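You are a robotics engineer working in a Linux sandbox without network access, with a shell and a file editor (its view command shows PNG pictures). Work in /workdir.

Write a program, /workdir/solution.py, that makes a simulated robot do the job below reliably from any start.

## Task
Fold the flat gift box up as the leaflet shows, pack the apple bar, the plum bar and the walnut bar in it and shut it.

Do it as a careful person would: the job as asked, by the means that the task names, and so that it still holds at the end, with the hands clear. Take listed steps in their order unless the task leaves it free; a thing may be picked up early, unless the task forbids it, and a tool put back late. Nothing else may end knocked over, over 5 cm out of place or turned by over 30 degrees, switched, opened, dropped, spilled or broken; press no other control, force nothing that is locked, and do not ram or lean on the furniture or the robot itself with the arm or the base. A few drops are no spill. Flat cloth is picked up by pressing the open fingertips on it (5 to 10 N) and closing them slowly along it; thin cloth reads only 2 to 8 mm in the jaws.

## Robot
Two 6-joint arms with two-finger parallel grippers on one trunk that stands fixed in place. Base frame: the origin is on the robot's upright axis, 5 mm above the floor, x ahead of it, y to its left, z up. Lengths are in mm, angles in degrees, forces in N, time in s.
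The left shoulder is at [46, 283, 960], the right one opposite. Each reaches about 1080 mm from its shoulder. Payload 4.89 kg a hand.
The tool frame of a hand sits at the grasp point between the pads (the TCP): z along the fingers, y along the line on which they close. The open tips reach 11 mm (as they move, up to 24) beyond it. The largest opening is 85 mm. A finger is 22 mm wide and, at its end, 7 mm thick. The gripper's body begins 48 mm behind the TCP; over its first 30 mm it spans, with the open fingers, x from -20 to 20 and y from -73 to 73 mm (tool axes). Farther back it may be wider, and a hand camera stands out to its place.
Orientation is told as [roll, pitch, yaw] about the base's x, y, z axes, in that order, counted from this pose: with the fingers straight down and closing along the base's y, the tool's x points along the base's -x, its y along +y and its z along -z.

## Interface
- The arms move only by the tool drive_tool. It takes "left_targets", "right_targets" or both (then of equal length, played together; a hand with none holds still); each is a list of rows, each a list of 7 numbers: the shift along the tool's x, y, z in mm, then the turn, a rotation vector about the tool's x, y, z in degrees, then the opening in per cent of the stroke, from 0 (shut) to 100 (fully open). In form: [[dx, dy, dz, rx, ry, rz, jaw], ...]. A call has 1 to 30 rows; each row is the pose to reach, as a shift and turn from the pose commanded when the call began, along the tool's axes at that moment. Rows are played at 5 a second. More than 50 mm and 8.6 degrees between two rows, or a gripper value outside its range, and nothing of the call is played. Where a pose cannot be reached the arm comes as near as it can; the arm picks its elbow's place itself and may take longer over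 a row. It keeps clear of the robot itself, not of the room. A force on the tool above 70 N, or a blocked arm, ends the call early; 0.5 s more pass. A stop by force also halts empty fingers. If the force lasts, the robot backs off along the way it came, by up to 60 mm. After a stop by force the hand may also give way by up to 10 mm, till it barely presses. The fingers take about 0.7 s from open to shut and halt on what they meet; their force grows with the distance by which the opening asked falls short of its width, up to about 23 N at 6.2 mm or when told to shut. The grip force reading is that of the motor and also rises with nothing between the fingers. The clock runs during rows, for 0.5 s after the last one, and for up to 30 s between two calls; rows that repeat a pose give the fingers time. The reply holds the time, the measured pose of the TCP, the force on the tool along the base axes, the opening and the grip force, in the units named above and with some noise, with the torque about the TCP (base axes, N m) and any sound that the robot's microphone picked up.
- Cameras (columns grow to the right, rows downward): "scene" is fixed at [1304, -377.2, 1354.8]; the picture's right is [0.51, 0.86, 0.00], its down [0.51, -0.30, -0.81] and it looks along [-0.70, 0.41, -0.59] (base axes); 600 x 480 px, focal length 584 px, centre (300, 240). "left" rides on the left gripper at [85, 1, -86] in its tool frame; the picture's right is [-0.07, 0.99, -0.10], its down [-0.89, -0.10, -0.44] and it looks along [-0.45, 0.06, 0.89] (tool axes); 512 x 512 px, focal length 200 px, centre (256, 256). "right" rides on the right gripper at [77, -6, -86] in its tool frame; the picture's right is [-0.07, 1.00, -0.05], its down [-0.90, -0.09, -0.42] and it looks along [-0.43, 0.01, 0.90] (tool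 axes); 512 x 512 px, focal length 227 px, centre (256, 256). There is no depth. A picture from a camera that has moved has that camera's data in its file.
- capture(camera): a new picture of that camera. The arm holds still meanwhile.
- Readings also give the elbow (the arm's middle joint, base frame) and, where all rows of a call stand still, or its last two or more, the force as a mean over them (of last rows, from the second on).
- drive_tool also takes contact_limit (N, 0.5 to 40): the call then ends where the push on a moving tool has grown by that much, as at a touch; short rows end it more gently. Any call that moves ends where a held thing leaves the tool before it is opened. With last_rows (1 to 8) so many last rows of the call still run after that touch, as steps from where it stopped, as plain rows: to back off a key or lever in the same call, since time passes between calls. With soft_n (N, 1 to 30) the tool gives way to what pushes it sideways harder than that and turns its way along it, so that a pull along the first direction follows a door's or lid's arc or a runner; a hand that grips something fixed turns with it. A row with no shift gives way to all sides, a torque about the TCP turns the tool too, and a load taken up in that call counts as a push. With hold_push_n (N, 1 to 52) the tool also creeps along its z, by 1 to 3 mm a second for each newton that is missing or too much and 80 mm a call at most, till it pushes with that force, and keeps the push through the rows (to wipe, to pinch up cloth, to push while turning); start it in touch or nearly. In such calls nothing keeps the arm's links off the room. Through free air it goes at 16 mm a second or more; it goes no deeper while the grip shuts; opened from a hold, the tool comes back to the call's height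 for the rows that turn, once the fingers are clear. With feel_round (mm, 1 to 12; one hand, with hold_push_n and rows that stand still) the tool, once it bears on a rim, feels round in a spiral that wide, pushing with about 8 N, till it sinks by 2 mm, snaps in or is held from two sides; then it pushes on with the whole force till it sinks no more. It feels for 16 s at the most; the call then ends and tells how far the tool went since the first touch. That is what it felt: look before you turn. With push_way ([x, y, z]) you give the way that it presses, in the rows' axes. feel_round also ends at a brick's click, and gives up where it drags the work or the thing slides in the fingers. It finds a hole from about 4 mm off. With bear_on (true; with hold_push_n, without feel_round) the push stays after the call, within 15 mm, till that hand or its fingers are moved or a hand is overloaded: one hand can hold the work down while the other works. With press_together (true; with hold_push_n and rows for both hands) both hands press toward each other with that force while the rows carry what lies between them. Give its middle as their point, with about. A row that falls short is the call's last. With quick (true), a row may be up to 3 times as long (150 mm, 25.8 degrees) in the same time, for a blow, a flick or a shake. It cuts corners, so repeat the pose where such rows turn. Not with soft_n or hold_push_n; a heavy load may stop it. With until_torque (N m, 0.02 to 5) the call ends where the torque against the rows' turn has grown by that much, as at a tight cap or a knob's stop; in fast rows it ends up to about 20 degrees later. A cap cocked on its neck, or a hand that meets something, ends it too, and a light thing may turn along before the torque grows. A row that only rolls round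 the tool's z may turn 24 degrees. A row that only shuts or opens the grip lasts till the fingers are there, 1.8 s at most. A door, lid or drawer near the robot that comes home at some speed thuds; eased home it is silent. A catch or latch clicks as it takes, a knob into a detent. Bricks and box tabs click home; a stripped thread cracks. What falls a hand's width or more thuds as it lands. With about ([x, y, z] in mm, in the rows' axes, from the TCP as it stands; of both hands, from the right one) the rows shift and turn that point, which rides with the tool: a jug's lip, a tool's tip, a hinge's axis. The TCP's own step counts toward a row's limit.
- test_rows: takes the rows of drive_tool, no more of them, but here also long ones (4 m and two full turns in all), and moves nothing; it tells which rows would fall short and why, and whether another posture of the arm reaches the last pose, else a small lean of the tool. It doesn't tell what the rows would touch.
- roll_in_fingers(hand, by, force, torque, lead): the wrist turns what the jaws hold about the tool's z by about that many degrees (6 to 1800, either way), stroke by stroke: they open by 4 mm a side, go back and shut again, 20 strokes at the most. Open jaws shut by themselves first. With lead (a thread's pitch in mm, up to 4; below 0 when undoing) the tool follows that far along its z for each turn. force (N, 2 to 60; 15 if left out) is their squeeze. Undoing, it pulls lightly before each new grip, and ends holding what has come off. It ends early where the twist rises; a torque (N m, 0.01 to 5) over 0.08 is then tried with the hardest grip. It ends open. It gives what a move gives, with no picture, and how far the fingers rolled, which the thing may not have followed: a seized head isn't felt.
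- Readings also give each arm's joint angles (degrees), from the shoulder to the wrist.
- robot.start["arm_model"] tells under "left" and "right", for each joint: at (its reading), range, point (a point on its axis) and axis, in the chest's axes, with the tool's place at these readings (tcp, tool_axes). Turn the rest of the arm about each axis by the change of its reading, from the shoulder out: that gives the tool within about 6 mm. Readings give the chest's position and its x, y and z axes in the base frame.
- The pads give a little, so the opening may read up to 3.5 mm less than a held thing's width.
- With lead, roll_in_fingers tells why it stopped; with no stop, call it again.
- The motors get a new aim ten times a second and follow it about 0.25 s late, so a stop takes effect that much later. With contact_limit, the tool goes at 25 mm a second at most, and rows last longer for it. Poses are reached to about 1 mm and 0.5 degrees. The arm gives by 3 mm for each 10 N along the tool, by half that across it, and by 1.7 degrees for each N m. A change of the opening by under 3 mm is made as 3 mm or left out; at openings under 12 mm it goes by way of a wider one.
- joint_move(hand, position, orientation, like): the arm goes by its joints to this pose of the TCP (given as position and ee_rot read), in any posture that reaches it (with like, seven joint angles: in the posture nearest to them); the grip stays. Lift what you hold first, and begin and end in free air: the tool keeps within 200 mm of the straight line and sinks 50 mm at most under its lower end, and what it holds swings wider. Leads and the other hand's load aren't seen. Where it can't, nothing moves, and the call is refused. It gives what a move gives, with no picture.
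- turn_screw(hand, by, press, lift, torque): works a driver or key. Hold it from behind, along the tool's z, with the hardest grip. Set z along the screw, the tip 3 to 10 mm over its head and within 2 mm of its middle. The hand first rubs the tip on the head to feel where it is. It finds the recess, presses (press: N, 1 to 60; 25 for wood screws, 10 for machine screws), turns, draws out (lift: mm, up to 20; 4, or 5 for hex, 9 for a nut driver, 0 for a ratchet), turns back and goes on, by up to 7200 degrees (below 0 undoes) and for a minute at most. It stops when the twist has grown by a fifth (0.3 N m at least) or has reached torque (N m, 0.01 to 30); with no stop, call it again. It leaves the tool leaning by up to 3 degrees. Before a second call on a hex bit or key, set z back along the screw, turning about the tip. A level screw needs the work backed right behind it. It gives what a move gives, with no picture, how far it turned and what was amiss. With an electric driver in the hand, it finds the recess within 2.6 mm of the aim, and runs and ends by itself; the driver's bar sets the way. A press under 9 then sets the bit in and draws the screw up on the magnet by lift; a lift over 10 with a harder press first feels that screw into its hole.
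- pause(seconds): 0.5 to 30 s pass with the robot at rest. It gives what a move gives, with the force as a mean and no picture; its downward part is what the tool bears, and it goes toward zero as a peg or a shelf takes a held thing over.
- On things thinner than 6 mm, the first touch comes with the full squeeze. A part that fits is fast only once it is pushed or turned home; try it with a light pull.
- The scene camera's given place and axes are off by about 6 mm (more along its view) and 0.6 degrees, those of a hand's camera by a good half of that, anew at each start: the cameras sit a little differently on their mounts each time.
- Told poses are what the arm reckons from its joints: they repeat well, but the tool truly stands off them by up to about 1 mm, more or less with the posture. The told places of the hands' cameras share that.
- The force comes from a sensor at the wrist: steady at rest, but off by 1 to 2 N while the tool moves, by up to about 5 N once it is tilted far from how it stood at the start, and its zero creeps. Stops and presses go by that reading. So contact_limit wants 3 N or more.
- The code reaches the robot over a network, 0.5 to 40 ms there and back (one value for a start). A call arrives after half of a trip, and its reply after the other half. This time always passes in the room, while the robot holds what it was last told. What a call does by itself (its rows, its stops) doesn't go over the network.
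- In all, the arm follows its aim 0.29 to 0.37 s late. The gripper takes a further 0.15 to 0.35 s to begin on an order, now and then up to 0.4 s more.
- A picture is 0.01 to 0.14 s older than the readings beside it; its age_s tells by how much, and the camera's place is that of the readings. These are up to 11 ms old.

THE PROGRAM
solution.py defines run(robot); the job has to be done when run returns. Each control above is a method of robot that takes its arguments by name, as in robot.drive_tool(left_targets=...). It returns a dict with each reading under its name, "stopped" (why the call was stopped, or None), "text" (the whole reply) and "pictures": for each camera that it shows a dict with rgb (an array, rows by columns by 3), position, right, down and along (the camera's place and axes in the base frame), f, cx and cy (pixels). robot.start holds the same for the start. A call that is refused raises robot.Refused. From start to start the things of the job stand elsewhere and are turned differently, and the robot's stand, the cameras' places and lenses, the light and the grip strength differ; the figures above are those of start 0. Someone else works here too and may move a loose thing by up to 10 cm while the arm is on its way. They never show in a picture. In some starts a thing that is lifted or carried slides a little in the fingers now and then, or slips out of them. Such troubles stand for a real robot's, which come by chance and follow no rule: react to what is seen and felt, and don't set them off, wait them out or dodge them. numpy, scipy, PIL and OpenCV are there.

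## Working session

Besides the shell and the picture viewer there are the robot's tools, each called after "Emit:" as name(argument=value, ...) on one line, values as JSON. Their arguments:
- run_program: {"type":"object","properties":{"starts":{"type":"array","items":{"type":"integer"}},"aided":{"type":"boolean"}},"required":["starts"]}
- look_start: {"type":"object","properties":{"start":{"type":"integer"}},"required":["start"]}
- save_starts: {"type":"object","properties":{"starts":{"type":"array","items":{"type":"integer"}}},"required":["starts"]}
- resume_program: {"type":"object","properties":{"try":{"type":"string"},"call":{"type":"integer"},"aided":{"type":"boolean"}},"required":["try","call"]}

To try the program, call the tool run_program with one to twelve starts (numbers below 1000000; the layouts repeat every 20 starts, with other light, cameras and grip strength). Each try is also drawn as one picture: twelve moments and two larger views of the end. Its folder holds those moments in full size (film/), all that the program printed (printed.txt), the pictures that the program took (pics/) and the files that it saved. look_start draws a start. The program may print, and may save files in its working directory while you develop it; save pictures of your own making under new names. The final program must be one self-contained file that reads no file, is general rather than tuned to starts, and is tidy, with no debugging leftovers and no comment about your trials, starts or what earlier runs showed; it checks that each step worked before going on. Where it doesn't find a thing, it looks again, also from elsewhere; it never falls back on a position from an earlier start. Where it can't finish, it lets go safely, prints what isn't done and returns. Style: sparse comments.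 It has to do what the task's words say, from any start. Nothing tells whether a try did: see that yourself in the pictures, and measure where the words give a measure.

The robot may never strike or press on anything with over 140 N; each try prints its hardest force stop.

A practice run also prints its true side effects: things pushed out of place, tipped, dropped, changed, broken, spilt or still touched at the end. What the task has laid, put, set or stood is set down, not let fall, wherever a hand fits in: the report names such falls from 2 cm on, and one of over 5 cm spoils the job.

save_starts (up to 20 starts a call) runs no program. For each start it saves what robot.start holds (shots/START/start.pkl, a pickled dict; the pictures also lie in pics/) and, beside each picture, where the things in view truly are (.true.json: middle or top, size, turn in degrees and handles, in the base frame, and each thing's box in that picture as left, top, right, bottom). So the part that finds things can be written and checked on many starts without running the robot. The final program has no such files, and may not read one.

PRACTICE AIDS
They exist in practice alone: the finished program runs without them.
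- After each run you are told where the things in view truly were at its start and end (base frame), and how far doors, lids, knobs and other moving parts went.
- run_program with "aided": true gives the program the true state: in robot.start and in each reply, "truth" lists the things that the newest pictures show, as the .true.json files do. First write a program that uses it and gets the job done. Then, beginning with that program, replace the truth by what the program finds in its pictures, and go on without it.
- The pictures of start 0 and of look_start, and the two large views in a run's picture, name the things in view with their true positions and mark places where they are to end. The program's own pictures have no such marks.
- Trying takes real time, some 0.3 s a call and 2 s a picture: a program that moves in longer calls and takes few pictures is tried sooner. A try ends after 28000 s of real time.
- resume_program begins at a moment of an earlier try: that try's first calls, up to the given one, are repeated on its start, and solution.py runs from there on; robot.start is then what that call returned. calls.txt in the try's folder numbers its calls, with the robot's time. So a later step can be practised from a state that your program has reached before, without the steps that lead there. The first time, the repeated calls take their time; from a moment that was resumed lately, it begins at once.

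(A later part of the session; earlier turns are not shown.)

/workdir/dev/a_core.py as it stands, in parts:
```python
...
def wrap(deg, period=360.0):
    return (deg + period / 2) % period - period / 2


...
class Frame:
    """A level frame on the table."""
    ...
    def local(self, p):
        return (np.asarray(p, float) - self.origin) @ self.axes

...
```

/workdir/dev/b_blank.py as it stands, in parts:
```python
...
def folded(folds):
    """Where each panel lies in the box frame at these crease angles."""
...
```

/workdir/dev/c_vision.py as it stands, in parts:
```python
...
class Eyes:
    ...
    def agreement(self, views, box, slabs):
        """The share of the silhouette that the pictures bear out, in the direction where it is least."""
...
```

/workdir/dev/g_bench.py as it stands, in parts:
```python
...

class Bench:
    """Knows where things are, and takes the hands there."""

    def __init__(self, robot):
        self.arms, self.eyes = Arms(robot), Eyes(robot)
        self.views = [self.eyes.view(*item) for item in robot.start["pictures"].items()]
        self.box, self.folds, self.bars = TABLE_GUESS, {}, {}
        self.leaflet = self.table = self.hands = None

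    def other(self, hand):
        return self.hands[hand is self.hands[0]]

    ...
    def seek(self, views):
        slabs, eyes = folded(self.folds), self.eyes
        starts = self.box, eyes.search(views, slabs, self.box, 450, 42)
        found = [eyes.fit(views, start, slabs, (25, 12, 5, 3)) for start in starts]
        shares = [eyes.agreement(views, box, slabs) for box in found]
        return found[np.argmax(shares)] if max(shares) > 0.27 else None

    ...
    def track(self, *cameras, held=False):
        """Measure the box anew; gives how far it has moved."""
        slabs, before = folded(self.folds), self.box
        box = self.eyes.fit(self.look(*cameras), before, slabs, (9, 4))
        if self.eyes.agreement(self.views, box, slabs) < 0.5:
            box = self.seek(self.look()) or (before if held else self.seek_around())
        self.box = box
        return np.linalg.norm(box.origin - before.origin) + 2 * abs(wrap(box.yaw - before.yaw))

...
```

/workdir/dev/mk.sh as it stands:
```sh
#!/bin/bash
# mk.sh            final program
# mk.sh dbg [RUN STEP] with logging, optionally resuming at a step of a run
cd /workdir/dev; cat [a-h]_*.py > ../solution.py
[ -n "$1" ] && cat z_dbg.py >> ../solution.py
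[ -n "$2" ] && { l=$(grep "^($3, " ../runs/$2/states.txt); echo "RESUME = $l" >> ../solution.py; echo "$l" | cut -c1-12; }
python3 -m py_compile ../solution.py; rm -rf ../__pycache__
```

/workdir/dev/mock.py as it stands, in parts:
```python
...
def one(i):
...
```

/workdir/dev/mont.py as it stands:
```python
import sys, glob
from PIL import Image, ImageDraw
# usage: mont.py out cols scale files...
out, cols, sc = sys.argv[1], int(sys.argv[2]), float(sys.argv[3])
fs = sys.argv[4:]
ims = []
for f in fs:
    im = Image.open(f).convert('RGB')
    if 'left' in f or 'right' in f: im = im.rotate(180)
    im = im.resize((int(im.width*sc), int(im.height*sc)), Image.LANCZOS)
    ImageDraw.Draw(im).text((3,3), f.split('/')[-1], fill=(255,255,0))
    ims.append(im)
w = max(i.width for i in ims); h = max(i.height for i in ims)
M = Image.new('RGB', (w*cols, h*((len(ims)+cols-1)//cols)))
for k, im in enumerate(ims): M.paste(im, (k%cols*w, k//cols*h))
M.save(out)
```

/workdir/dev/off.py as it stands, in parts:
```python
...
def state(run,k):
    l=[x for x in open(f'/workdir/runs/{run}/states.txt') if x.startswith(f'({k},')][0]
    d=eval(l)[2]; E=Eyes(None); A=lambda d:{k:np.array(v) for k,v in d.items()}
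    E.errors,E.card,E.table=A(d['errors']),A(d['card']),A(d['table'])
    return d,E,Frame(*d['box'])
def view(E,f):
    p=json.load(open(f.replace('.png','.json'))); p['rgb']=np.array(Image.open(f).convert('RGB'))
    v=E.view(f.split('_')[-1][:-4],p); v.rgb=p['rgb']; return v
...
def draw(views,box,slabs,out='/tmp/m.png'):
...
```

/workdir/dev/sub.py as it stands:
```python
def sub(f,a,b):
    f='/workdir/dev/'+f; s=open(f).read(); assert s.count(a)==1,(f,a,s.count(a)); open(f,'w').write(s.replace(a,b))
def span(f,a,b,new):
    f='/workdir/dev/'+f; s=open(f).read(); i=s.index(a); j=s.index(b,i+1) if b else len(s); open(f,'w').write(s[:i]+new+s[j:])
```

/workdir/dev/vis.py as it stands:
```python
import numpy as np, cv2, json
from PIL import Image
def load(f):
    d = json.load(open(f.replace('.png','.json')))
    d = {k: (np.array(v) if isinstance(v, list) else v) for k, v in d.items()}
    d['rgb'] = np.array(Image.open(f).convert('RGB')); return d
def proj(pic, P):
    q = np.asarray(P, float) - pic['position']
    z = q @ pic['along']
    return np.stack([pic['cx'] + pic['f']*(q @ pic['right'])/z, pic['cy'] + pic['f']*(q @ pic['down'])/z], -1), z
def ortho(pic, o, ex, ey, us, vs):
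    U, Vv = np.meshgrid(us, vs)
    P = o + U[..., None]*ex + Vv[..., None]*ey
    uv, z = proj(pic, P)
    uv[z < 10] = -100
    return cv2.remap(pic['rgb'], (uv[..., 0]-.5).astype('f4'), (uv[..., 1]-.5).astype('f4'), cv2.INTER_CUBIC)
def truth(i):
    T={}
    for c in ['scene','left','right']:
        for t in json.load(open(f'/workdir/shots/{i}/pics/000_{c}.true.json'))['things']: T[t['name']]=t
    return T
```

```bash
cd /workdir; ls pics | head; ls runs/002_start0 runs/002_start0/pics | head -40; grep -n "" runs/002_start0/solution.py | head -40
```

```text
runs/002_start0:
calls.txt
film
film.png
pics
printed.txt
solution.py

runs/002_start0/pics:
000_left.json
000_left.png
000_right.json
000_right.png
000_scene.json
000_scene.png
006_left.json
006_left.png
008_left.json
008_left.png
011_left.json
011_left.png
013_left.json
013_left.png
015_left.json
015_left.png
017_left.json
017_left.png
018_scene.json
018_scene.png
022_right.json
022_right.png
024_right.json
024_right.png
027_right.json
027_right.png
029_right.json
029_right.png
1:import numpy as np, cv2, pickle
2:from scipy.spatial.transform import Rotation as Rot
3:np.set_printoptions(precision=1, suppress=True, linewidth=200)
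4:R0 = np.diag([-1., 1., -1.])
5:def rot(ax, deg):
6:    ax = np.array({'x':(1,0,0),'y':(0,1,0),'z':(0,0,1)}[ax] if isinstance(ax,str) else ax, float)
7:    return Rot.from_rotvec(ax/np.linalg.norm(ax)*np.radians(deg)).as_matrix()
8:def V(*a): return np.array(a, float)
9:class Bot:
10:    def __init__(s, robot):
11:        s.r = robot; s.last = robot.start
12:        s.cmd = {}; s.jaw = {}
13:        for h in ('left','right'):
14:            s.cmd[h] = s.meas(h); s.jaw[h] = min(85., s.last[h+'_finger_gap'])
15:            if s.jaw[h] < 1: s.jaw[h] = 0
16:    def meas(s, h):
17:        return (np.array(s.last[h+'_position'], float), Rot.from_euler('xyz', s.last[h+'_ee_rot'], degrees=True).as_matrix() @ R0)
18:    def force(s, h): return np.array(s.last[h+'_wrist_force'])
19:    def move(s, left=None, right=None, step=30, turn=7, tag='', **kw):
20:        """each: list of (p, R, jaw_mm); equal lengths"""
21:        W = {h: w for h, w in (('left', left), ('right', right)) if w}
22:        n = max(len(w) for w in W.values())
23:        cur = {h: (*s.cmd[h], s.jaw[h]) for h in W}
24:        rows = {h: [] for h in W}
25:        for i in range(n):
26:            nxt = {}
27:            for h in W:
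28:                w = W[h][min(i, len(W[h])-1)]
29:                nxt[h] = tuple(cur[h][k] if (k >= len(w) or w[k] is None) else w[k] for k in range(3))
30:            rv = {h: Rot.from_matrix(cur[h][1].T @ nxt[h][1]).as_rotvec() for h in W}
31:            k = max(1, int(np.ceil(max(max(np.linalg.norm(nxt[h][0]-cur[h][0])/step, np.degrees(np.linalg.norm(rv[h]))/turn) for h in W)-1e-6)))
32:            for j in range(1, k+1):
33:                t = j/k
34:                for h in W:
35:                    rows[h].append((cur[h][0]*(1-t)+nxt[h][0]*t, cur[h][1] @ Rot.from_rotvec(rv[h]*t).as_matrix(), cur[h][2]*(1-t)+nxt[h][2]*t))
36:            cur = nxt
37:        N = len(next(iter(rows.values())))
38:        for a in range(0, N, 30):
39:            args = {}
40:            for h in W:
```

```bash
cd /workdir; rm -f /tmp/m.png; python3 dev/mont.py /tmp/m.png 3 1.2 runs/002_start0/pics/{006,008,011,013,015,017}_left.png
```

```text
(no output)
```

View /tmp/m.png

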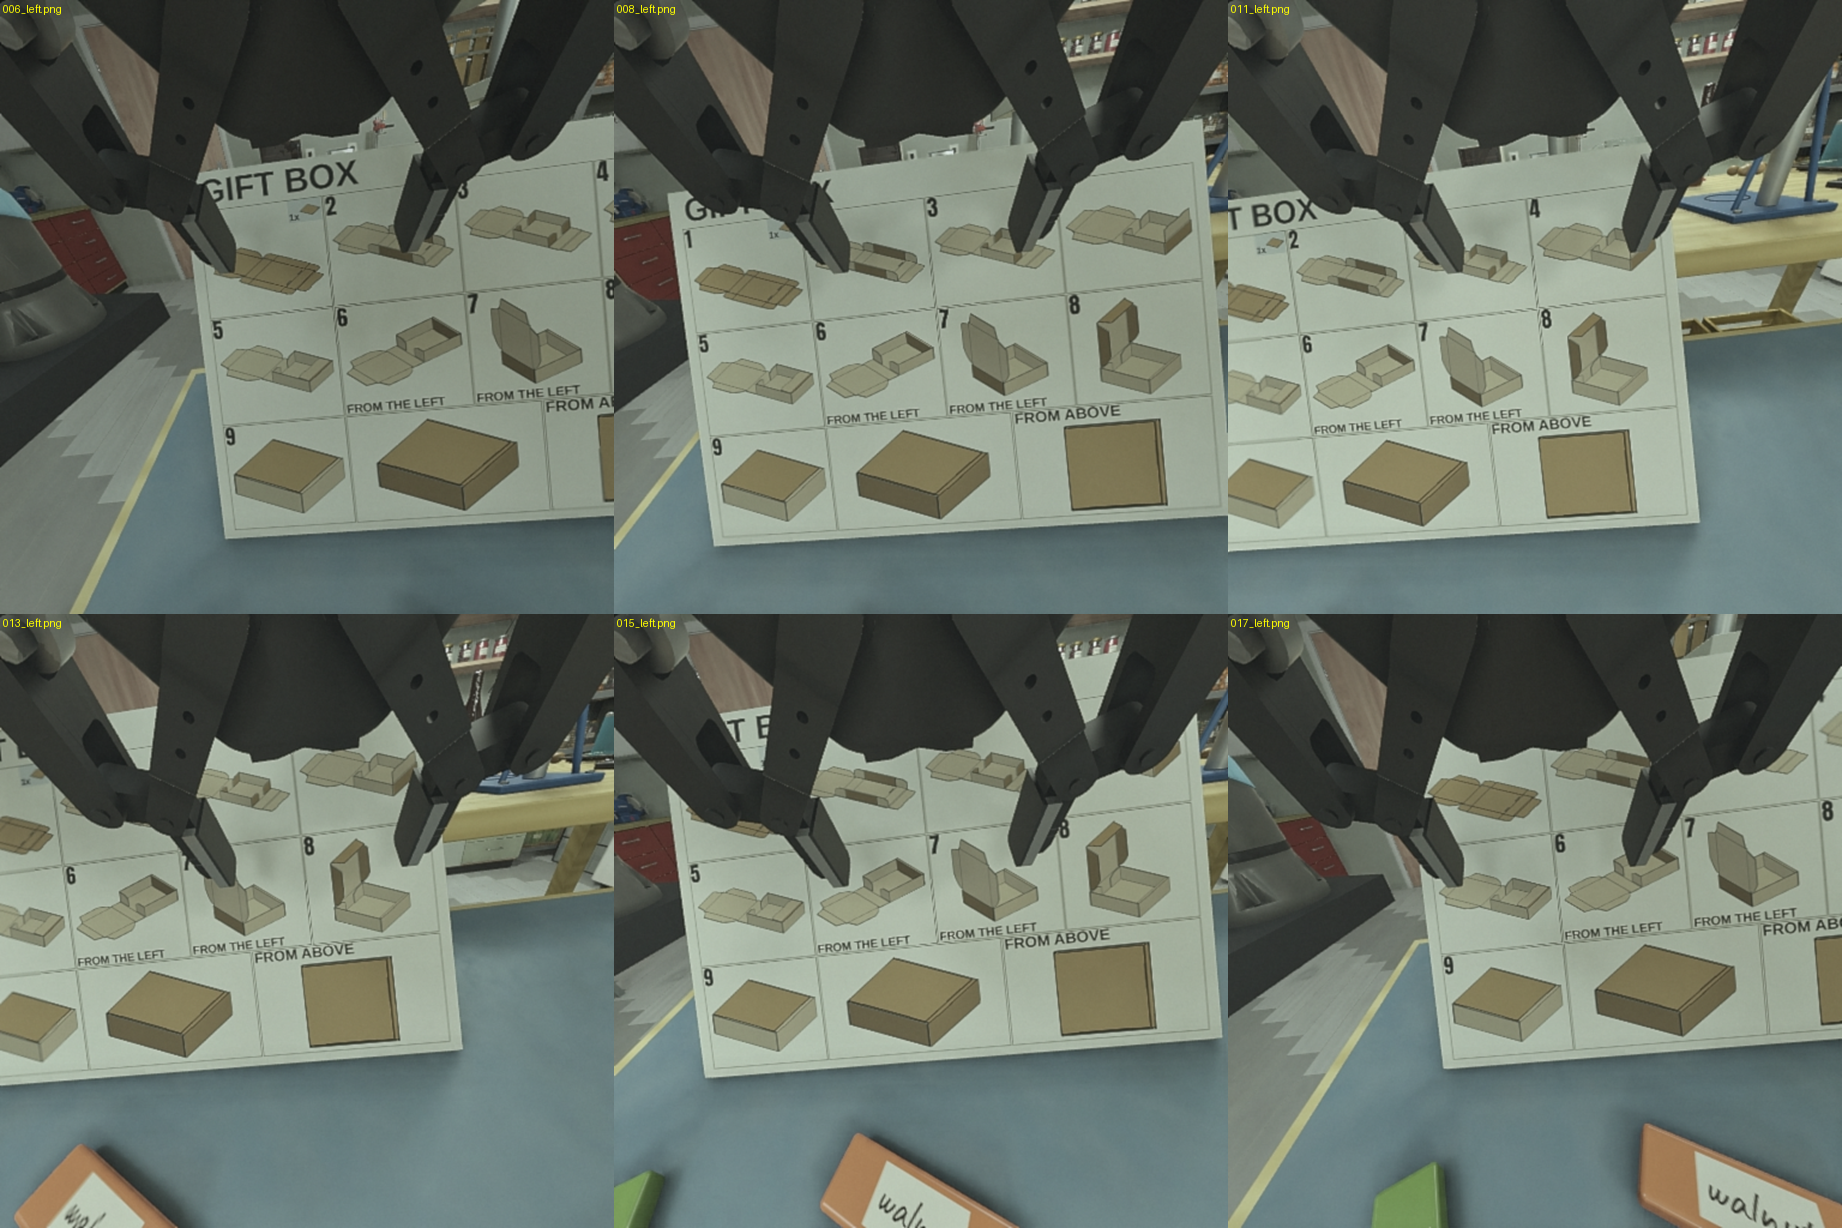

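```bash
cd /workdir/dev; cat > /tmp/t.py <<'E'
import sys; sys.path.insert(0,'/workdir/dev')
from off import *
for s,(x,y,yaw) in {11:(423,-213,-101),9:(543,-157,-94),12:(518,-199,-96),14:(534,-121,-105),7:(549,-34,-72)}.items():
    run=f'038_start{s}'; d,E,box=state(run,7)
    fs=sorted(glob.glob(f'/workdir/runs/{run}/pics/*.png'))[-5:-2]; vs=[view(E,f) for f in fs]
    b=Bench.__new__(Bench); b.eyes=E; b.box=Frame((x,y,box.origin[2]),yaw); b.folds={**d['folds'],('wing',1):66,('wing',-1):66,'flap':22.5}
    r=b.seek(vs); print(s,r and (b.box.local(r.origin),r.yaw-yaw,E.agreement(vs,r,folded(b.folds))))
    if s==7: draw(vs,b.box,folded(b.folds))
E
python3 /tmp/t.py
```

```text
11 (array([-0.51,  1.63, -0.  ]), -0.9088861569914997, np.float64(0.3196365347855378))
9 (array([-0.86,  0.32, -0.  ]), -0.3158599026475031, np.float64(0.33499576512270074))
12 None
14 None
7 None
```

View /tmp/m.png

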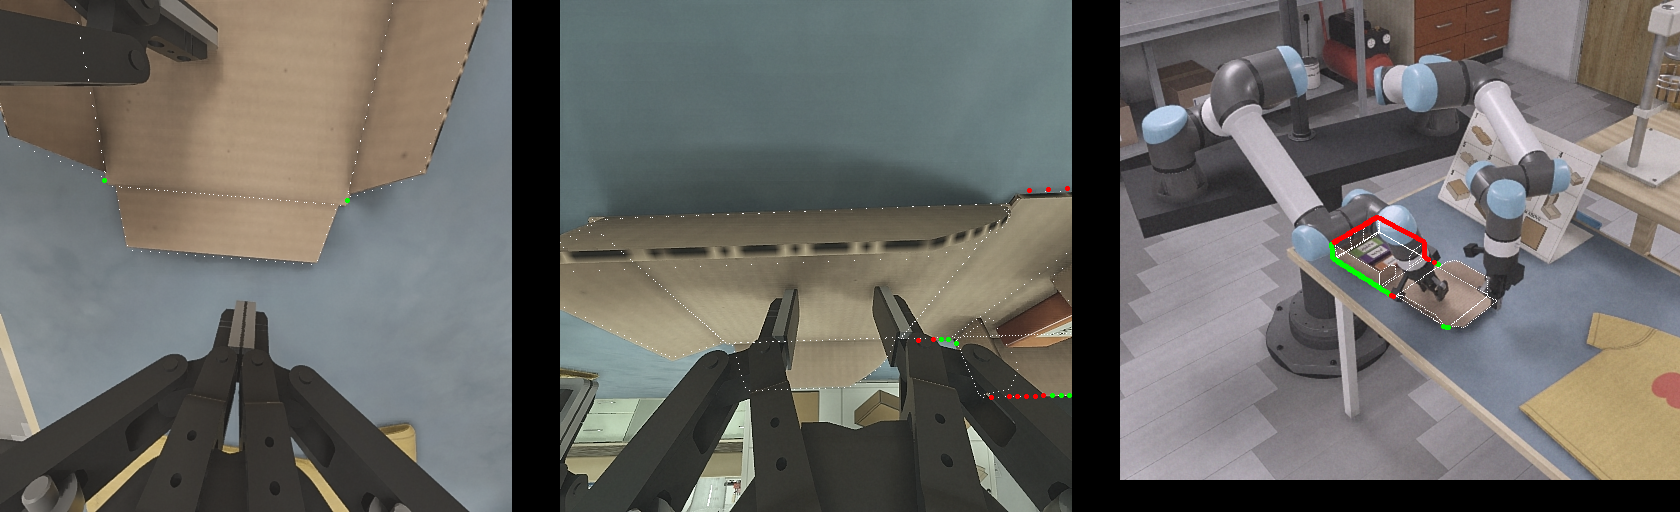

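```bash
cd /workdir/dev; python3 - <<'E'
from sub import *
sub('g_bench.py','''        shares = [eyes.agreement(views, box, slabs) for box in found]
''','''        shares = [eyes.agreement(views, box, slabs) - 0.2 * (apart(box, self.box) > 18) for box in found]
''')
sub('g_bench.py','return np.linalg.norm(box.origin - before.origin) + 2 * abs(wrap(box.yaw - before.yaw))','return apart(box, before)')
sub('g_bench.py','''

class Bench:''','''

def apart(one, other):
    return np.linalg.norm(one.origin - other.origin) + 2 * abs(wrap(one.yaw - other.yaw))


class Bench:''')
E
rm -rf __pycache__; OMP_NUM_THREADS=1 timeout 500 python3 -u mock.py 0 2 2>&1 | tail; ./mk.sh dbg
```

```text
0 (0 0 0 l) r0/0 l0/0 r0/0 (-25 -25 30 l) Lerr-2,1,-1[420.0, 193.0, 265.0] 
2 (-20 -20 0 r) (0 0 0 r) r0/0 r0/0 r0/0 (-25 25 -15 l) Lerr0,-2,0[420.0, 193.0, 265.0] 
```

Emit:
run_program(starts=[28,31,29,32,34,22,27,23,26,33], aided=true)

```text
start 28: the program ran to its end; ended at 595 s after 356 calls; force stops 0; side effects: none; picture: runs/039_start28/film.png
truly, at the start (base frame, mm): flat gift box middle [423.0, -217.0, 748.0], turned -105.0 degrees; apple bar middle [453.0, 5.0, 756.0], turned 150.0 degrees; flat gift box inside top [425.0, -217.0, 750.0], turned -105.0 degrees; plum bar middle [786.0, -59.0, 756.0], turned 142.0 degrees; walnut bar middle [618.0, -29.0, 756.0], turned -169.0 degrees; leaflet middle [599.0, 165.0, 879.0], turned -16.0 degrees; flat gift box right back ear middle [502.0, -347.0, 748.0], turned to 0.0 degrees (shut 90.0, open 0.0); flat gift box right lid wing middle [610.0, -366.0, 748.0], turned to 0.0 degrees (shut 90.0, open 0.0); flat gift box right side middle [396.0, -319.0, 748.0], turned to 0.0 degrees (shut 90.0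, open 0.0); flat gift box back wall middle [530.0, -246.0, 748.0], turned to -0.0 degrees (shut 90.0, open 0.0); flat gift box lid middle [632.0, -273.0, 748.0], turned to 0.0 degrees (shut 90.0, open 0.0); flat gift box lid flap middle [730.0, -299.0, 748.0], turned to 0.0 degrees (shut 90.0, open 0.0); flat gift box right front ear middle [287.0, -290.0, 748.0], turned to -0.0 degrees (shut 90.0, open 0.0); flat gift box left lid wing middle [660.0, -181.0, 748.0], turned to 0.0 degrees (shut 90.0, open 0.0); flat gift box left back ear middle [557.0, -144.0, 748.0], turned to 0.0 degrees (shut 90.0, open 0.0); flat gift box front wall middle [316.0, -188.0, 748.0], turned to -0.0 degrees (shut 90.0, open 0.0)
truly, at the end (base frame, mm): flat gift box inside top [458.0, -76.0, 750.0], turned -129.0 degrees; leaflet middle [626.0, 151.0, 879.0], turned -16.0 degrees
truly, parts that move: flat gift box right back ear turns from 90 (shut) to 0 (open) degrees: 0 at the start, -57.2 to 162.2 on the way, 92.7 at the end; flat gift box right lid wing turns from 90 (shut) to 0 (open) degrees: 0 at the start, 0 to 115 on the way, 87.9 at the end; flat gift box right side turns from 90 (shut) to 0 (open) degrees: 0 at the start, 0 to 154.3 on the way, 90.4 at the end; flat gift box back wall turns from 90 (shut) to 0 (open) degrees: -0 at the start, -0.1 to 90.6 on the way, 90.6 at the end; flat gift box lid turns from 90 (shut) to 0 (open) degrees: 0 at the start, -0.9 to 89.7 on the way, 89.7 at the end; flat gift box lid flap turns from 90 (shut) to 0 (open) degrees: 0 at the start, 0 to 136.1 on the way, 90.6 at the end; flat gift box right front ear turns from 90 (shut) to 0 (open) degrees: -0 at the start, -57.3 to 155 on the way, 89.6 at the end; flat gift box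 left lid wing turns from 90 (shut) to 0 (open) degrees: 0 at the start, 0 to 112.7 on the way, 87.8 at the end

start 31: the program ran to its end; ended at 644 s after 427 calls; force stops 1, the hardest at 70 N; side effects: none; picture: runs/039_start31/film.png
truly, at the start (base frame, mm): flat gift box middle [548.0, -312.0, 738.0], turned -100.0 degrees; apple bar middle [699.0, -55.0, 745.0], turned -141.0 degrees; flat gift box inside top [549.0, -313.0, 740.0], turned -100.0 degrees; plum bar middle [512.0, -19.0, 745.0], turned 166.0 degrees; walnut bar middle [909.0, -127.0, 745.0], turned 55.0 degrees; leaflet middle [672.0, 117.0, 869.0], turned -8.0 degrees; flat gift box right back ear middle [639.0, -435.0, 738.0], turned to 0.0 degrees (shut 90.0, open 0.0); flat gift box right lid wing middle [748.0, -444.0, 738.0], turned to 0.0 degrees (shut 90.0, open 0.0); flat gift box back wall middle [657.0, -331.0, 738.0], turned to -0.0 degrees (shut 90.0, open 0.0); flat gift box lid middle [761.0, -349.0, 738.0], turned to 0.0 degrees (shut 90.0, open 0.0); flat gift box right side middle [530.0, -417.0, 738.0], turned to 0.0 degrees (shut 90.0, open 0.0); flat gift box lid flap middle [860.0, -366.0, 738.0], turned to 0.0 degrees (shut 90.0, open 0.0); flat gift box left back ear middle [674.0, -227.0, 738.0], turned to 0.0 degrees (shut 90.0, open 0.0); flat gift box left lid wing middle [780.0, -255.0, 738.0], turned to 0.0 degrees (shut 90.0, open 0.0); flat gift box left side middle [566.0, -208.0, 738.0], turned to 0.0 degrees (shut 90.0, open 0.0); flat gift box left front ear middle [455.0, -189.0, 738.0], turned to -0.0 degrees (shut 90.0, open 0.0)
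truly, at the end (base frame, mm): flat gift box inside top [449.0, -231.0, 740.0], turned -101.0 degrees; flat gift box right lid wing middle [434.0, -307.0, 767.0], turned to 87.8 degrees (shut 90.0, open 0.0); flat gift box right side middle [431.0, -310.0, 762.0], turned to 89.8 degrees (shut 90.0, open 0.0); flat gift box lid middle [452.0, -231.0, 786.0], turned to 89.8 degrees (shut 90.0, open 0.0); flat gift box wall top middle [365.0, -214.0, 787.0], turned to 79.5 degrees (shut 90.0, open 0.0); flat gift box back wall middle [532.0, -247.0, 762.0], turned to 90.5 degrees (shut 90.0, open 0.0); flat gift box lid flap middle [372.0, -215.0, 766.0], turned to 90.5 degrees (shut 90.0, open 0.0); flat gift box inner wall middle [369.0, -215.0, 764.0], turned to 99.5 degrees (shut 90.0, open 0.0); flat gift box front wall middle [362.0, -213.0, 762.0], turned to 89.5 degrees (shut 90.0, open 0.0)
truly, parts that move: flat gift box right back ear turns from 90 (shut) to 0 (open) degrees: 0 at the start, -58.1 to 162.2 on the way, 92.5 at the end; flat gift box right lid wing turns from 90 (shut) to 0 (open) degrees: 0 at the start, 0 to 112.8 on the way, 87.8 at the end; flat gift box back wall turns from 90 (shut) to 0 (open) degrees: -0 at the start, -0.1 to 90.6 on the way, 90.5 at the end; flat gift box lid turns from 90 (shut) to 0 (open) degrees: 0 at the start, -0.9 to 89.8 on the way, 89.8 at the end; flat gift box right side turns from 90 (shut) to 0 (open) degrees: 0 at the start, 0 to 154.5 on the way, 89.8 at the end; flat gift box lid flap turns from 90 (shut) to 0 (open) degrees: 0 at the start, 0 to 132.6 on the way, 90.5 at the end; flat gift box left back ear turns from 90 (shut) to 0 (open) degrees: 0 at the start, -54.9 to 161.4 on the way, 92.8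 at the end; flat gift box left lid wing turns from 90 (shut) to 0 (open) degrees: 0 at the start, 0 to 117.3 on the way, 87.8 at the end

start 29: the program ran to its end; ended at 558 s after 342 calls; force stops 0; side effects: none; picture: runs/039_start29/film.png
truly, at the start (base frame, mm): flat gift box middle [658.0, -171.0, 743.0], turned -89.0 degrees; apple bar middle [549.0, 22.0, 750.0], turned -61.0 degrees; flat gift box inside top [660.0, -171.0, 745.0], turned -89.0 degrees; plum bar middle [652.0, 35.0, 750.0], turned 92.0 degrees; walnut bar middle [883.0, 18.0, 750.0], turned -104.0 degrees; leaflet middle [701.0, 211.0, 874.0], turned -2.0 degrees; flat gift box right side middle [661.0, -277.0, 743.0], turned to 0.0 degrees (shut 90.0, open 0.0); flat gift box right back ear middle [771.0, -274.0, 743.0], turned to 0.0 degrees (shut 90.0, open 0.0); flat gift box right front ear middle [548.0, -279.0, 743.0], turned to -0.0 degrees (shut 90.0, open 0.0); flat gift box right lid wing middle [880.0, -261.0, 743.0], turned to 0.0 degrees (shut 90.0, open 0.0); flat gift box back wall middle [769.0, -168.0, 743.0], turned to -0.0 degrees (shut 90.0, open 0.0); flat gift box front wall middle [547.0, -174.0, 743.0], turned to -0.0 degrees (shut 90.0, open 0.0); flat gift box left side middle [655.0, -66.0, 743.0], turned to 0.0 degrees (shut 90.0, open 0.0); flat gift box wall top middle [520.0, -175.0, 743.0], turned to -0.0 degrees (shut 90.0, open 0.0); flat gift box left back ear middle [766.0, -63.0, 743.0], turned to 0.0 degrees (shut 90.0, open 0.0); flat gift box left front ear middle [543.0, -68.0, 743.0], turned to -0.0 degrees (shut 90.0, open 0.0)
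truly, at the end (base frame, mm): flat gift box right lid wing middle [532.0, -226.0, 773.0], turned to 87.8 degrees (shut 90.0, open 0.0); flat gift box right side middle [530.0, -229.0, 767.0], turned to 90.0 degrees (shut 90.0, open 0.0); leaflet middle [701.0, 211.0, 874.0], turned -2.0 degrees; flat gift box wall top middle [448.0, -146.0, 791.0], turned to 84.6 degrees (shut 90.0, open 0.0)
truly, parts that move: flat gift box right side turns from 90 (shut) to 0 (open) degrees: 0 at the start, 0 to 153.2 on the way, 90 at the end; flat gift box right back ear turns from 90 (shut) to 0 (open) degrees: 0 at the start, -53.6 to 162.4 on the way, 93.8 at the end; flat gift box right front ear turns from 90 (shut) to 0 (open) degrees: -0 at the start, -53.7 to 153.3 on the way, 89.6 at the end; flat gift box right lid wing turns from 90 (shut) to 0 (open) degrees: 0 at the start, 0 to 113.5 on the way, 87.8 at the end; flat gift box back wall turns from 90 (shut) to 0 (open) degrees: -0 at the start, -0.1 to 90.6 on the way, 90.6 at the end; flat gift box front wall turns from 90 (shut) to 0 (open) degrees: -0 at the start, -0 to 90.6 on the way, 89.4 at the end; flat gift box left side turns from 90 (shut) to 0 (open) degrees: 0 at the start, 0 to 153.2 on the way, 89.9 at the end; flat gift box wall top turns from 90 (shut) to 0 (open) degrees: -0 at the start, -0 to 88.2 on the way, 84.6 at the end

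start 32: the program ran to its end; ended at 592 s after 362 calls; force stops 0; side effects: none; picture: runs/039_start32/film.png
truly, at the start (base frame, mm): flat gift box middle [610.0, -245.0, 744.0], turned -109.0 degrees; apple bar middle [818.0, -75.0, 751.0], turned -115.0 degrees; flat gift box inside top [612.0, -246.0, 746.0], turned -109.0 degrees; plum bar middle [682.0, -20.0, 751.0], turned 2.0 degrees; walnut bar middle [483.0, -17.0, 751.0], turned 86.0 degrees; leaflet middle [709.0, 132.0, 875.0], turned -6.0 degrees; flat gift box right front ear middle [470.0, -308.0, 744.0], turned to -0.0 degrees (shut 90.0, open 0.0); flat gift box right side middle [576.0, -345.0, 744.0], turned to 0.0 degrees (shut 90.0, open 0.0); flat gift box front wall middle [506.0, -209.0, 744.0], turned to -0.0 degrees (shut 90.0, open 0.0); flat gift box wall top middle [480.0, -200.0, 744.0], turned to -0.0 degrees (shut 90.0, open 0.0); flat gift box inner wall middle [454.0, -191.0, 744.0], turned to 0.0 degrees (shut 90.0, open 0.0); flat gift box left front ear middle [539.0, -109.0, 744.0], turned to -0.0 degrees (shut 90.0, open 0.0); flat gift box right back ear middle [680.0, -381.0, 744.0], turned to 0.0 degrees (shut 90.0, open 0.0); flat gift box left side middle [645.0, -146.0, 744.0], turned to 0.0 degrees (shut 90.0, open 0.0); flat gift box back wall middle [715.0, -282.0, 744.0], turned to -0.0 degrees (shut 90.0, open 0.0); flat gift box left back ear middle [749.0, -182.0, 744.0], turned to 0.0 degrees (shut 90.0, open 0.0)
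truly, at the end (base frame, mm): flat gift box inside top [516.0, -198.0, 746.0], turned -97.0 degrees; flat gift box right lid wing middle [507.0, -275.0, 774.0], turned to 87.9 degrees (shut 90.0, open 0.0); flat gift box right side middle [505.0, -278.0, 768.0], turned to 90.3 degrees (shut 90.0, open 0.0); flat gift box wall top middle [432.0, -187.0, 793.0], turned to 84.0 degrees (shut 90.0, open 0.0); flat gift box lid middle [519.0, -198.0, 792.0], turned to 89.7 degrees (shut 90.0, open 0.0); flat gift box lid flap middle [439.0, -188.0, 772.0], turned to 90.6 degrees (shut 90.0, open 0.0); flat gift box inner wall middle [435.0, -188.0, 769.0], turned to 95.1 degrees (shut 90.0, open 0.0); flat gift box front wall middle [428.0, -187.0, 768.0], turned to 89.4 degrees (shut 90.0, open 0.0)
truly, parts that move: flat gift box right front ear turns from 90 (shut) to 0 (open) degrees: -0 at the start, -59.7 to 154.5 on the way, 89.6 at the end; flat gift box right side turns from 90 (shut) to 0 (open) degrees: 0 at the start, 0 to 155 on the way, 90.3 at the end; flat gift box front wall turns from 90 (shut) to 0 (open) degrees: -0 at the start, -0 to 90.6 on the way, 89.4 at the end; flat gift box wall top turns from 90 (shut) to 0 (open) degrees: -0 at the start, -0.3 to 87.5 on the way, 84 at the end; flat gift box inner wall turns from 90 (shut) to 0 (open) degrees: 0 at the start, 0 to 132.3 on the way, 95.1 at the end; flat gift box left front ear turns from 90 (shut) to 0 (open) degrees: -0 at the start, -56.9 to 154 on the way, 89.6 at the end; flat gift box right back ear turns from 90 (shut) to 0 (open) degrees: 0 at the start, -59.7 to 162.9 on the way, 92.9 at the end; flat gift box left side turns from 90 (shut) to 0 (open) degrees: 0 at the start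, 0 to 154.2 on the way, 90.3 at the end

start 34: the program ran to its end; ended at 641 s after 378 calls; force stops 0; side effects: none; picture: runs/039_start34/film.png
truly, at the start (base frame, mm): flat gift box middle [625.0, -200.0, 740.0], turned -104.0 degrees; apple bar middle [549.0, 32.0, 747.0], turned 62.0 degrees; flat gift box inside top [626.0, -200.0, 741.0], turned -104.0 degrees; plum bar middle [780.0, 20.0, 747.0], turned -31.0 degrees; walnut bar middle [665.0, 4.0, 747.0], turned -160.0 degrees; leaflet middle [775.0, 190.0, 871.0], turned -6.0 degrees; flat gift box right side middle [600.0, -302.0, 740.0], turned to 0.0 degrees (shut 90.0, open 0.0); flat gift box right front ear middle [491.0, -276.0, 740.0], turned to -0.0 degrees (shut 90.0, open 0.0); flat gift box right back ear middle [707.0, -328.0, 740.0], turned to 0.0 degrees (shut 90.0, open 0.0); flat gift box front wall middle [517.0, -174.0, 740.0], turned to -0.0 degrees (shut 90.0, open 0.0); flat gift box left front ear middle [540.0, -71.0, 740.0], turned to -0.0 degrees (shut 90.0, open 0.0); flat gift box wall top middle [490.0, -167.0, 740.0], turned to -0.0 degrees (shut 90.0, open 0.0); flat gift box back wall middle [732.0, -226.0, 740.0], turned to -0.0 degrees (shut 90.0, open 0.0); flat gift box inner wall middle [464.0, -161.0, 740.0], turned to 0.0 degrees (shut 90.0, open 0.0); flat gift box left side middle [649.0, -97.0, 740.0], turned to 0.0 degrees (shut 90.0, open 0.0); flat gift box right lid wing middle [815.0, -344.0, 740.0], turned to 0.0 degrees (shut 90.0, open 0.0)
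truly, at the end (base frame, mm): flat gift box right lid wing middle [507.0, -200.0, 768.0], turned to 87.9 degrees (shut 90.0, open 0.0); flat gift box right side middle [504.0, -203.0, 764.0], turned to 90.3 degrees (shut 90.0, open 0.0)
truly, parts that move: flat gift box right side turns from 90 (shut) to 0 (open) degrees: 0 at the start, 0 to 154 on the way, 90.3 at the end; flat gift box right front ear turns from 90 (shut) to 0 (open) degrees: -0 at the start, -56.4 to 153.1 on the way, 89.6 at the end; flat gift box right back ear turns from 90 (shut) to 0 (open) degrees: 0 at the start, -56.4 to 162.4 on the way, 90.2 at the end; flat gift box front wall turns from 90 (shut) to 0 (open) degrees: -0 at the start, -0 to 90.6 on the way, 89.4 at the end; flat gift box left front ear turns from 90 (shut) to 0 (open) degrees: -0 at the start, -52.7 to 152.7 on the way, 89.6 at the end; flat gift box wall top turns from 90 (shut) to 0 (open) degrees: -0 at the start, -0 to 87.7 on the way, 84.6 at the end; flat gift box back wall turns from 90 (shut) to 0 (open) degrees: -0 at the start, -0.1 to 90.5 on the way, 90.4 at the end; flat gift box inner wall turns from 90 (shut) to 0 (open) degrees: 0 at the start, 0 to 128.9 on the way, 94.6 at the end

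start 22: the program ran to its end; ended at 586 s after 358 calls; force stops 0; side effects: none; picture: runs/039_start22/film.png
truly, at the start (base frame, mm): flat gift box middle [625.0, -230.0, 751.0], turned 85.0 degrees; apple bar middle [457.0, -8.0, 759.0], turned 15.0 degrees; flat gift box inside top [623.0, -229.0, 753.0], turned 85.0 degrees; plum bar middle [604.0, -49.0, 759.0], turned -26.0 degrees; walnut bar middle [853.0, -88.0, 759.0], turned -36.0 degrees; leaflet middle [658.0, 130.0, 882.0], turned -14.0 degrees; flat gift box left side middle [616.0, -335.0, 751.0], turned to 0.0 degrees (shut 90.0, open 0.0); flat gift box left front ear middle [728.0, -344.0, 751.0], turned to -0.0 degrees (shut 90.0, open 0.0); flat gift box left back ear middle [506.0, -325.0, 751.0], turned to 0.0 degrees (shut 90.0, open 0.0); flat gift box front wall middle [735.0, -239.0, 751.0], turned to -0.0 degrees (shut 90.0, open 0.0); flat gift box right back ear middle [524.0, -115.0, 751.0], turned to 0.0 degrees (shut 90.0, open 0.0); flat gift box wall top middle [762.0, -241.0, 751.0], turned to -0.0 degrees (shut 90.0, open 0.0); flat gift box right side middle [634.0, -124.0, 751.0], turned to 0.0 degrees (shut 90.0, open 0.0); flat gift box back wall middle [514.0, -220.0, 751.0], turned to -0.0 degrees (shut 90.0, open 0.0); flat gift box inner wall middle [789.0, -243.0, 751.0], turned to 0.0 degrees (shut 90.0, open 0.0); flat gift box left lid wing middle [398.0, -306.0, 751.0], turned to 0.0 degrees (shut 90.0, open 0.0)
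truly, at the end (base frame, mm): flat gift box left lid wing middle [555.0, -305.0, 780.0], turned to 87.8 degrees (shut 90.0, open 0.0); flat gift box left side middle [555.0, -309.0, 775.0], turned to 90.0 degrees (shut 90.0, open 0.0); flat gift box lid middle [579.0, -231.0, 798.0], turned to 90.2 degrees (shut 90.0, open 0.0); flat gift box back wall middle [502.0, -203.0, 775.0], turned to 90.5 degrees (shut 90.0, open 0.0); flat gift box wall top middle [661.0, -262.0, 800.0], turned to 81.9 degrees (shut 90.0, open 0.0); leaflet middle [658.0, 130.0, 882.0], turned -14.0 degrees; flat gift box inner wall middle [658.0, -260.0, 777.0], turned to 97.2 degrees (shut 90.0, open 0.0); flat gift box front wall middle [664.0, -263.0, 775.0], turned to 89.5 degrees (shut 90.0, open 0.0)
truly, parts that move: flat gift box left side turns from 90 (shut) to 0 (open) degrees: 0 at the start, 0 to 154.2 on the way, 90 at the end; flat gift box left front ear turns from 90 (shut) to 0 (open) degrees: -0 at the start, -57.1 to 153 on the way, 89.6 at the end; flat gift box left back ear turns from 90 (shut) to 0 (open) degrees: 0 at the start, -57 to 161.5 on the way, 93.4 at the end; flat gift box front wall turns from 90 (shut) to 0 (open) degrees: -0 at the start, -0 to 90.6 on the way, 89.5 at the end; flat gift box right back ear turns from 90 (shut) to 0 (open) degrees: 0 at the start, -60.3 to 161.7 on the way, 90.1 at the end; flat gift box wall top turns from 90 (shut) to 0 (open) degrees: -0 at the start, -0.2 to 83.8 on the way, 81.9 at the end; flat gift box right side turns from 90 (shut) to 0 (open) degrees: 0 at the start, 0 to 155.2 on the way, 90 at the end; flat gift box back wall turns from 90 (shut) to 0 (open) degrees: -0 at the start, -1.7 to 90.5 on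 the way, 90.5 at the end

start 27: the program ran to its end; ended at 627 s after 388 calls; force stops 0; side effects: none; picture: runs/039_start27/film.png
truly, at the start (base frame, mm): flat gift box middle [564.0, -34.0, 741.0], turned -103.0 degrees; apple bar middle [587.0, 174.0, 748.0], turned 2.0 degrees; flat gift box inside top [566.0, -34.0, 742.0], turned -103.0 degrees; plum bar middle [746.0, 202.0, 748.0], turned -117.0 degrees; walnut bar middle [494.0, 213.0, 748.0], turned 25.0 degrees; leaflet middle [554.0, 384.0, 872.0], turned 13.0 degrees; flat gift box right back ear middle [648.0, -161.0, 741.0], turned to 0.0 degrees (shut 90.0, open 0.0); flat gift box right side middle [541.0, -137.0, 741.0], turned to 0.0 degrees (shut 90.0, open 0.0); flat gift box right lid wing middle [757.0, -175.0, 741.0], turned to 0.0 degrees (shut 90.0, open 0.0); flat gift box back wall middle [672.0, -58.0, 741.0], turned to -0.0 degrees (shut 90.0, open 0.0); flat gift box lid middle [775.0, -81.0, 741.0], turned to 0.0 degrees (shut 90.0, open 0.0); flat gift box right front ear middle [431.0, -112.0, 741.0], turned to -0.0 degrees (shut 90.0, open 0.0); flat gift box front wall middle [456.0, -9.0, 741.0], turned to -0.0 degrees (shut 90.0, open 0.0); flat gift box left back ear middle [695.0, 45.0, 741.0], turned to 0.0 degrees (shut 90.0, open 0.0); flat gift box left side middle [587.0, 69.0, 741.0], turned to 0.0 degrees (shut 90.0, open 0.0); flat gift box wall top middle [429.0, -3.0, 741.0], turned to -0.0 degrees (shut 90.0, open 0.0)
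truly, at the end (base frame, mm): leaflet middle [554.0, 384.0, 872.0], turned 13.0 degrees
truly, parts that move: flat gift box right back ear turns from 90 (shut) to 0 (open) degrees: 0 at the start, -66 to 162.1 on the way, 92.6 at the end; flat gift box right side turns from 90 (shut) to 0 (open) degrees: 0 at the start, 0 to 156.9 on the way, 91.1 at the end; flat gift box right lid wing turns from 90 (shut) to 0 (open) degrees: 0 at the start, 0 to 116.5 on the way, 88 at the end; flat gift box back wall turns from 90 (shut) to 0 (open) degrees: -0 at the start, -0.1 to 90.6 on the way, 90.2 at the end; flat gift box lid turns from 90 (shut) to 0 (open) degrees: 0 at the start, -0.9 to 90.2 on the way, 90.2 at the end; flat gift box right front ear turns from 90 (shut) to 0 (open) degrees: -0 at the start, -66 to 153.7 on the way, 89.6 at the end; flat gift box front wall turns from 90 (shut) to 0 (open) degrees: -0 at the start, -0 to 90.7 on the way, 89.4 at the end; flat gift box left back ear turns from 90 (shut) to 0 (open) degrees: 0 at the start, -58.1 to 161.7 on the way, 93.4 at the end

start 23: the program ran to its end; ended at 599 s after 349 calls; force stops 0; side effects: none; picture: runs/039_start23/film.png
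truly, at the start (base frame, mm): flat gift box middle [511.0, -74.0, 742.0], turned -153.0 degrees; apple bar middle [639.0, 59.0, 749.0], turned 119.0 degrees; flat gift box inside top [511.0, -76.0, 744.0], turned -153.0 degrees; plum bar middle [526.0, 163.0, 749.0], turned 148.0 degrees; walnut bar middle [720.0, -5.0, 749.0], turned -109.0 degrees; leaflet middle [709.0, 237.0, 874.0], turned -27.0 degrees; flat gift box lid middle [608.0, -267.0, 742.0], turned to 0.0 degrees (shut 90.0, open 0.0); flat gift box left lid wing middle [695.0, -227.0, 742.0], turned to 0.0 degrees (shut 90.0, open 0.0); flat gift box back wall middle [561.0, -173.0, 742.0], turned to -0.0 degrees (shut 90.0, open 0.0); flat gift box left back ear middle [654.0, -125.0, 742.0], turned to 0.0 degrees (shut 90.0, open 0.0); flat gift box lid flap middle [654.0, -357.0, 742.0], turned to 0.0 degrees (shut 90.0, open 0.0); flat gift box right lid wing middle [524.0, -313.0, 742.0], turned to 0.0 degrees (shut 90.0, open 0.0); flat gift box right back ear middle [466.0, -220.0, 742.0], turned to 0.0 degrees (shut 90.0, open 0.0); flat gift box left side middle [605.0, -27.0, 742.0], turned to 0.0 degrees (shut 90.0, open 0.0); flat gift box left front ear middle [554.0, 74.0, 742.0], turned to -0.0 degrees (shut 90.0, open 0.0); flat gift box right side middle [416.0, -122.0, 742.0], turned to 0.0 degrees (shut 90.0, open 0.0)
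truly, at the end (base frame, mm): flat gift box inside top [490.0, -36.0, 744.0], turned -153.0 degrees; leaflet middle [709.0, 237.0, 874.0], turned -27.0 degrees
truly, parts that move: flat gift box lid turns from 90 (shut) to 0 (open) degrees: 0 at the start, -0.9 to 89.3 on the way, 89.3 at the end; flat gift box left lid wing turns from 90 (shut) to 0 (open) degrees: 0 at the start, 0 to 111.4 on the way, 87.6 at the end; flat gift box back wall turns from 90 (shut) to 0 (open) degrees: -0 at the start, -0.2 to 90.6 on the way, 90.6 at the end; flat gift box left back ear turns from 90 (shut) to 0 (open) degrees: 0 at the start, -47.4 to 159.8 on the way, 92.1 at the end; flat gift box lid flap turns from 90 (shut) to 0 (open) degrees: 0 at the start, 0 to 139.9 on the way, 91 at the end; flat gift box right lid wing turns from 90 (shut) to 0 (open) degrees: 0 at the start, 0 to 117.3 on the way, 87.8 at the end; flat gift box right back ear turns from 90 (shut) to 0 (open) degrees: 0 at the start, -65.3 to 163.7 on the way, 93.5 at the end; flat gift box left side turns from 90 (shut) to 0 (open) degrees: 0 at the start, 0 to 151.5 on the way, 89.1 at the end

start 26: the program ran to its end; ended at 563 s after 343 calls; force stops 0; side effects: none; picture: runs/039_start26/film.png
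truly, at the start (base frame, mm): flat gift box middle [668.0, -133.0, 737.0], turned 68.0 degrees; apple bar middle [897.0, -22.0, 744.0], turned -99.0 degrees; flat gift box inside top [666.0, -133.0, 738.0], turned 68.0 degrees; plum bar middle [528.0, 188.0, 744.0], turned -37.0 degrees; walnut bar middle [678.0, 126.0, 744.0], turned -175.0 degrees; flat gift box left back ear middle [526.0, -189.0, 737.0], turned to 0.0 degrees (shut 90.0, open 0.0); flat gift box left side middle [628.0, -231.0, 737.0], turned to 0.0 degrees (shut 90.0, open 0.0); flat gift box left lid wing middle [429.0, -139.0, 737.0], turned to 0.0 degrees (shut 90.0, open 0.0); flat gift box back wall middle [565.0, -92.0, 737.0], turned to -0.0 degrees (shut 90.0, open 0.0); flat gift box left front ear middle [732.0, -274.0, 737.0], turned to -0.0 degrees (shut 90.0, open 0.0); leaflet middle [793.0, 275.0, 868.0], turned -32.0 degrees; flat gift box lid middle [468.0, -52.0, 737.0], turned to 0.0 degrees (shut 90.0, open 0.0); flat gift box front wall middle [770.0, -175.0, 737.0], turned to -0.0 degrees (shut 90.0, open 0.0); flat gift box wall top middle [796.0, -186.0, 737.0], turned to -0.0 degrees (shut 90.0, open 0.0); flat gift box right back ear middle [606.0, 6.0, 737.0], turned to 0.0 degrees (shut 90.0, open 0.0); flat gift box right side middle [708.0, -36.0, 737.0], turned to 0.0 degrees (shut 90.0, open 0.0)
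truly, at the end (base frame, mm): 
truly, parts that move: flat gift box left back ear turns from 90 (shut) to 0 (open) degrees: 0 at the start, -63.3 to 163 on the way, 93.1 at the end; flat gift box left side turns from 90 (shut) to 0 (open) degrees: 0 at the start, 0 to 156.1 on the way, 91 at the end; flat gift box left lid wing turns from 90 (shut) to 0 (open) degrees: 0 at the start, 0 to 115.4 on the way, 88 at the end; flat gift box back wall turns from 90 (shut) to 0 (open) degrees: -0 at the start, -1.9 to 90.5 on the way, 90.5 at the end; flat gift box left front ear turns from 90 (shut) to 0 (open) degrees: -0 at the start, -63.4 to 153.9 on the way, 89.6 at the end; flat gift box lid turns from 90 (shut) to 0 (open) degrees: 0 at the start, -0.9 to 90.3 on the way, 90.3 at the end; flat gift box front wall turns from 90 (shut) to 0 (open) degrees: -0 at the start, -0 to 90.7 on the way, 89.4 at the end; flat gift box wall top turns from 90 (shut) to 0 (open) degrees: -0 at the start, -0.2 to 85.3 on the way, 84.6 at the end

start 33: the program ran to its end; ended at 569 s after 336 calls; force stops 0; side effects: none; picture: runs/039_start33/film.png
truly, at the start (base frame, mm): flat gift box middle [523.0, -177.0, 744.0], turned -133.0 degrees; apple bar middle [694.0, -9.0, 752.0], turned 8.0 degrees; flat gift box inside top [524.0, -179.0, 745.0], turned -133.0 degrees; plum bar middle [499.0, 58.0, 752.0], turned -92.0 degrees; walnut bar middle [612.0, 71.0, 752.0], turned -12.0 degrees; leaflet middle [642.0, 228.0, 875.0], turned -9.0 degrees; flat gift box right side middle [452.0, -255.0, 744.0], turned to 0.0 degrees (shut 90.0, open 0.0); flat gift box right back ear middle [533.0, -330.0, 744.0], turned to 0.0 degrees (shut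 90.0, open 0.0); flat gift box back wall middle [605.0, -253.0, 744.0], turned to -0.0 degrees (shut 90.0, open 0.0); flat gift box right front ear middle [369.0, -179.0, 744.0], turned to -0.0 degrees (shut 90.0, open 0.0); flat gift box front wall middle [442.0, -102.0, 744.0], turned to -0.0 degrees (shut 90.0, open 0.0); flat gift box left side middle [595.0, -100.0, 744.0], turned to -0.0 degrees (shut 90.0, open 0.0); flat gift box left front ear middle [512.0, -24.0, 744.0], turned to -0.0 degrees (shut 90.0, open 0.0); flat gift box wall top middle [422.0, -84.0, 744.0], turned to -0.0 degrees (shut 90.0, open 0.0); flat gift box right lid wing middle [620.0, -397.0, 744.0], turned to 0.0 degrees (shut 90.0, open 0.0); flat gift box left back ear middle [676.0, -175.0, 744.0], turned to 0.0 degrees (shut 90.0, open 0.0)
truly, at the end (base frame, mm): flat gift box inside top [502.0, -174.0, 745.0], turned -104.0 degrees; leaflet middle [642.0, 228.0, 875.0], turned -9.0 degrees; flat gift box right lid wing middle [483.0, -250.0, 773.0], turned to 87.9 degrees (shut 90.0, open 0.0); flat gift box right side middle [481.0, -253.0, 768.0], turned to 90.2 degrees (shut 90.0, open 0.0); flat gift box lid middle [505.0, -175.0, 792.0], turned to 89.7 degrees (shut 90.0, open 0.0); flat gift box wall top middle [420.0, -153.0, 792.0], turned to 90.2 degrees (shut 90.0, open 0.0)
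truly, parts that move: flat gift box right side turns from 90 (shut) to 0 (open) degrees: 0 at the start, 0 to 155.4 on the way, 90.2 at the end; flat gift box right back ear turns from 90 (shut) to 0 (open) degrees: 0 at the start, -61 to 162 on the way, 93.5 at the end; flat gift box back wall turns from 90 (shut) to 0 (open) degrees: -0 at the start, -0.1 to 90.6 on the way, 90.5 at the end; flat gift box right front ear turns from 90 (shut) to 0 (open) degrees: -0 at the start, -61.1 to 152.9 on the way, 89.6 at the end; flat gift box front wall turns from 90 (shut) to 0 (open) degrees: -0 at the start, -0 to 90.6 on the way, 89.4 at the end; flat gift box left side turns from 90 (shut) to 0 (open) degrees: -0 at the start, -0 to 152.8 on the way, 89.6 at the end; flat gift box left front ear turns from 90 (shut) to 0 (open) degrees: -0 at the start, -51.9 to 152.5 on the way, 89.6 at the end; flat gift box wall top turns from 90 (shut) to 0 (open) degrees: -0 at the start, -0 to 93.7 on the way, 90.2 at the end
```

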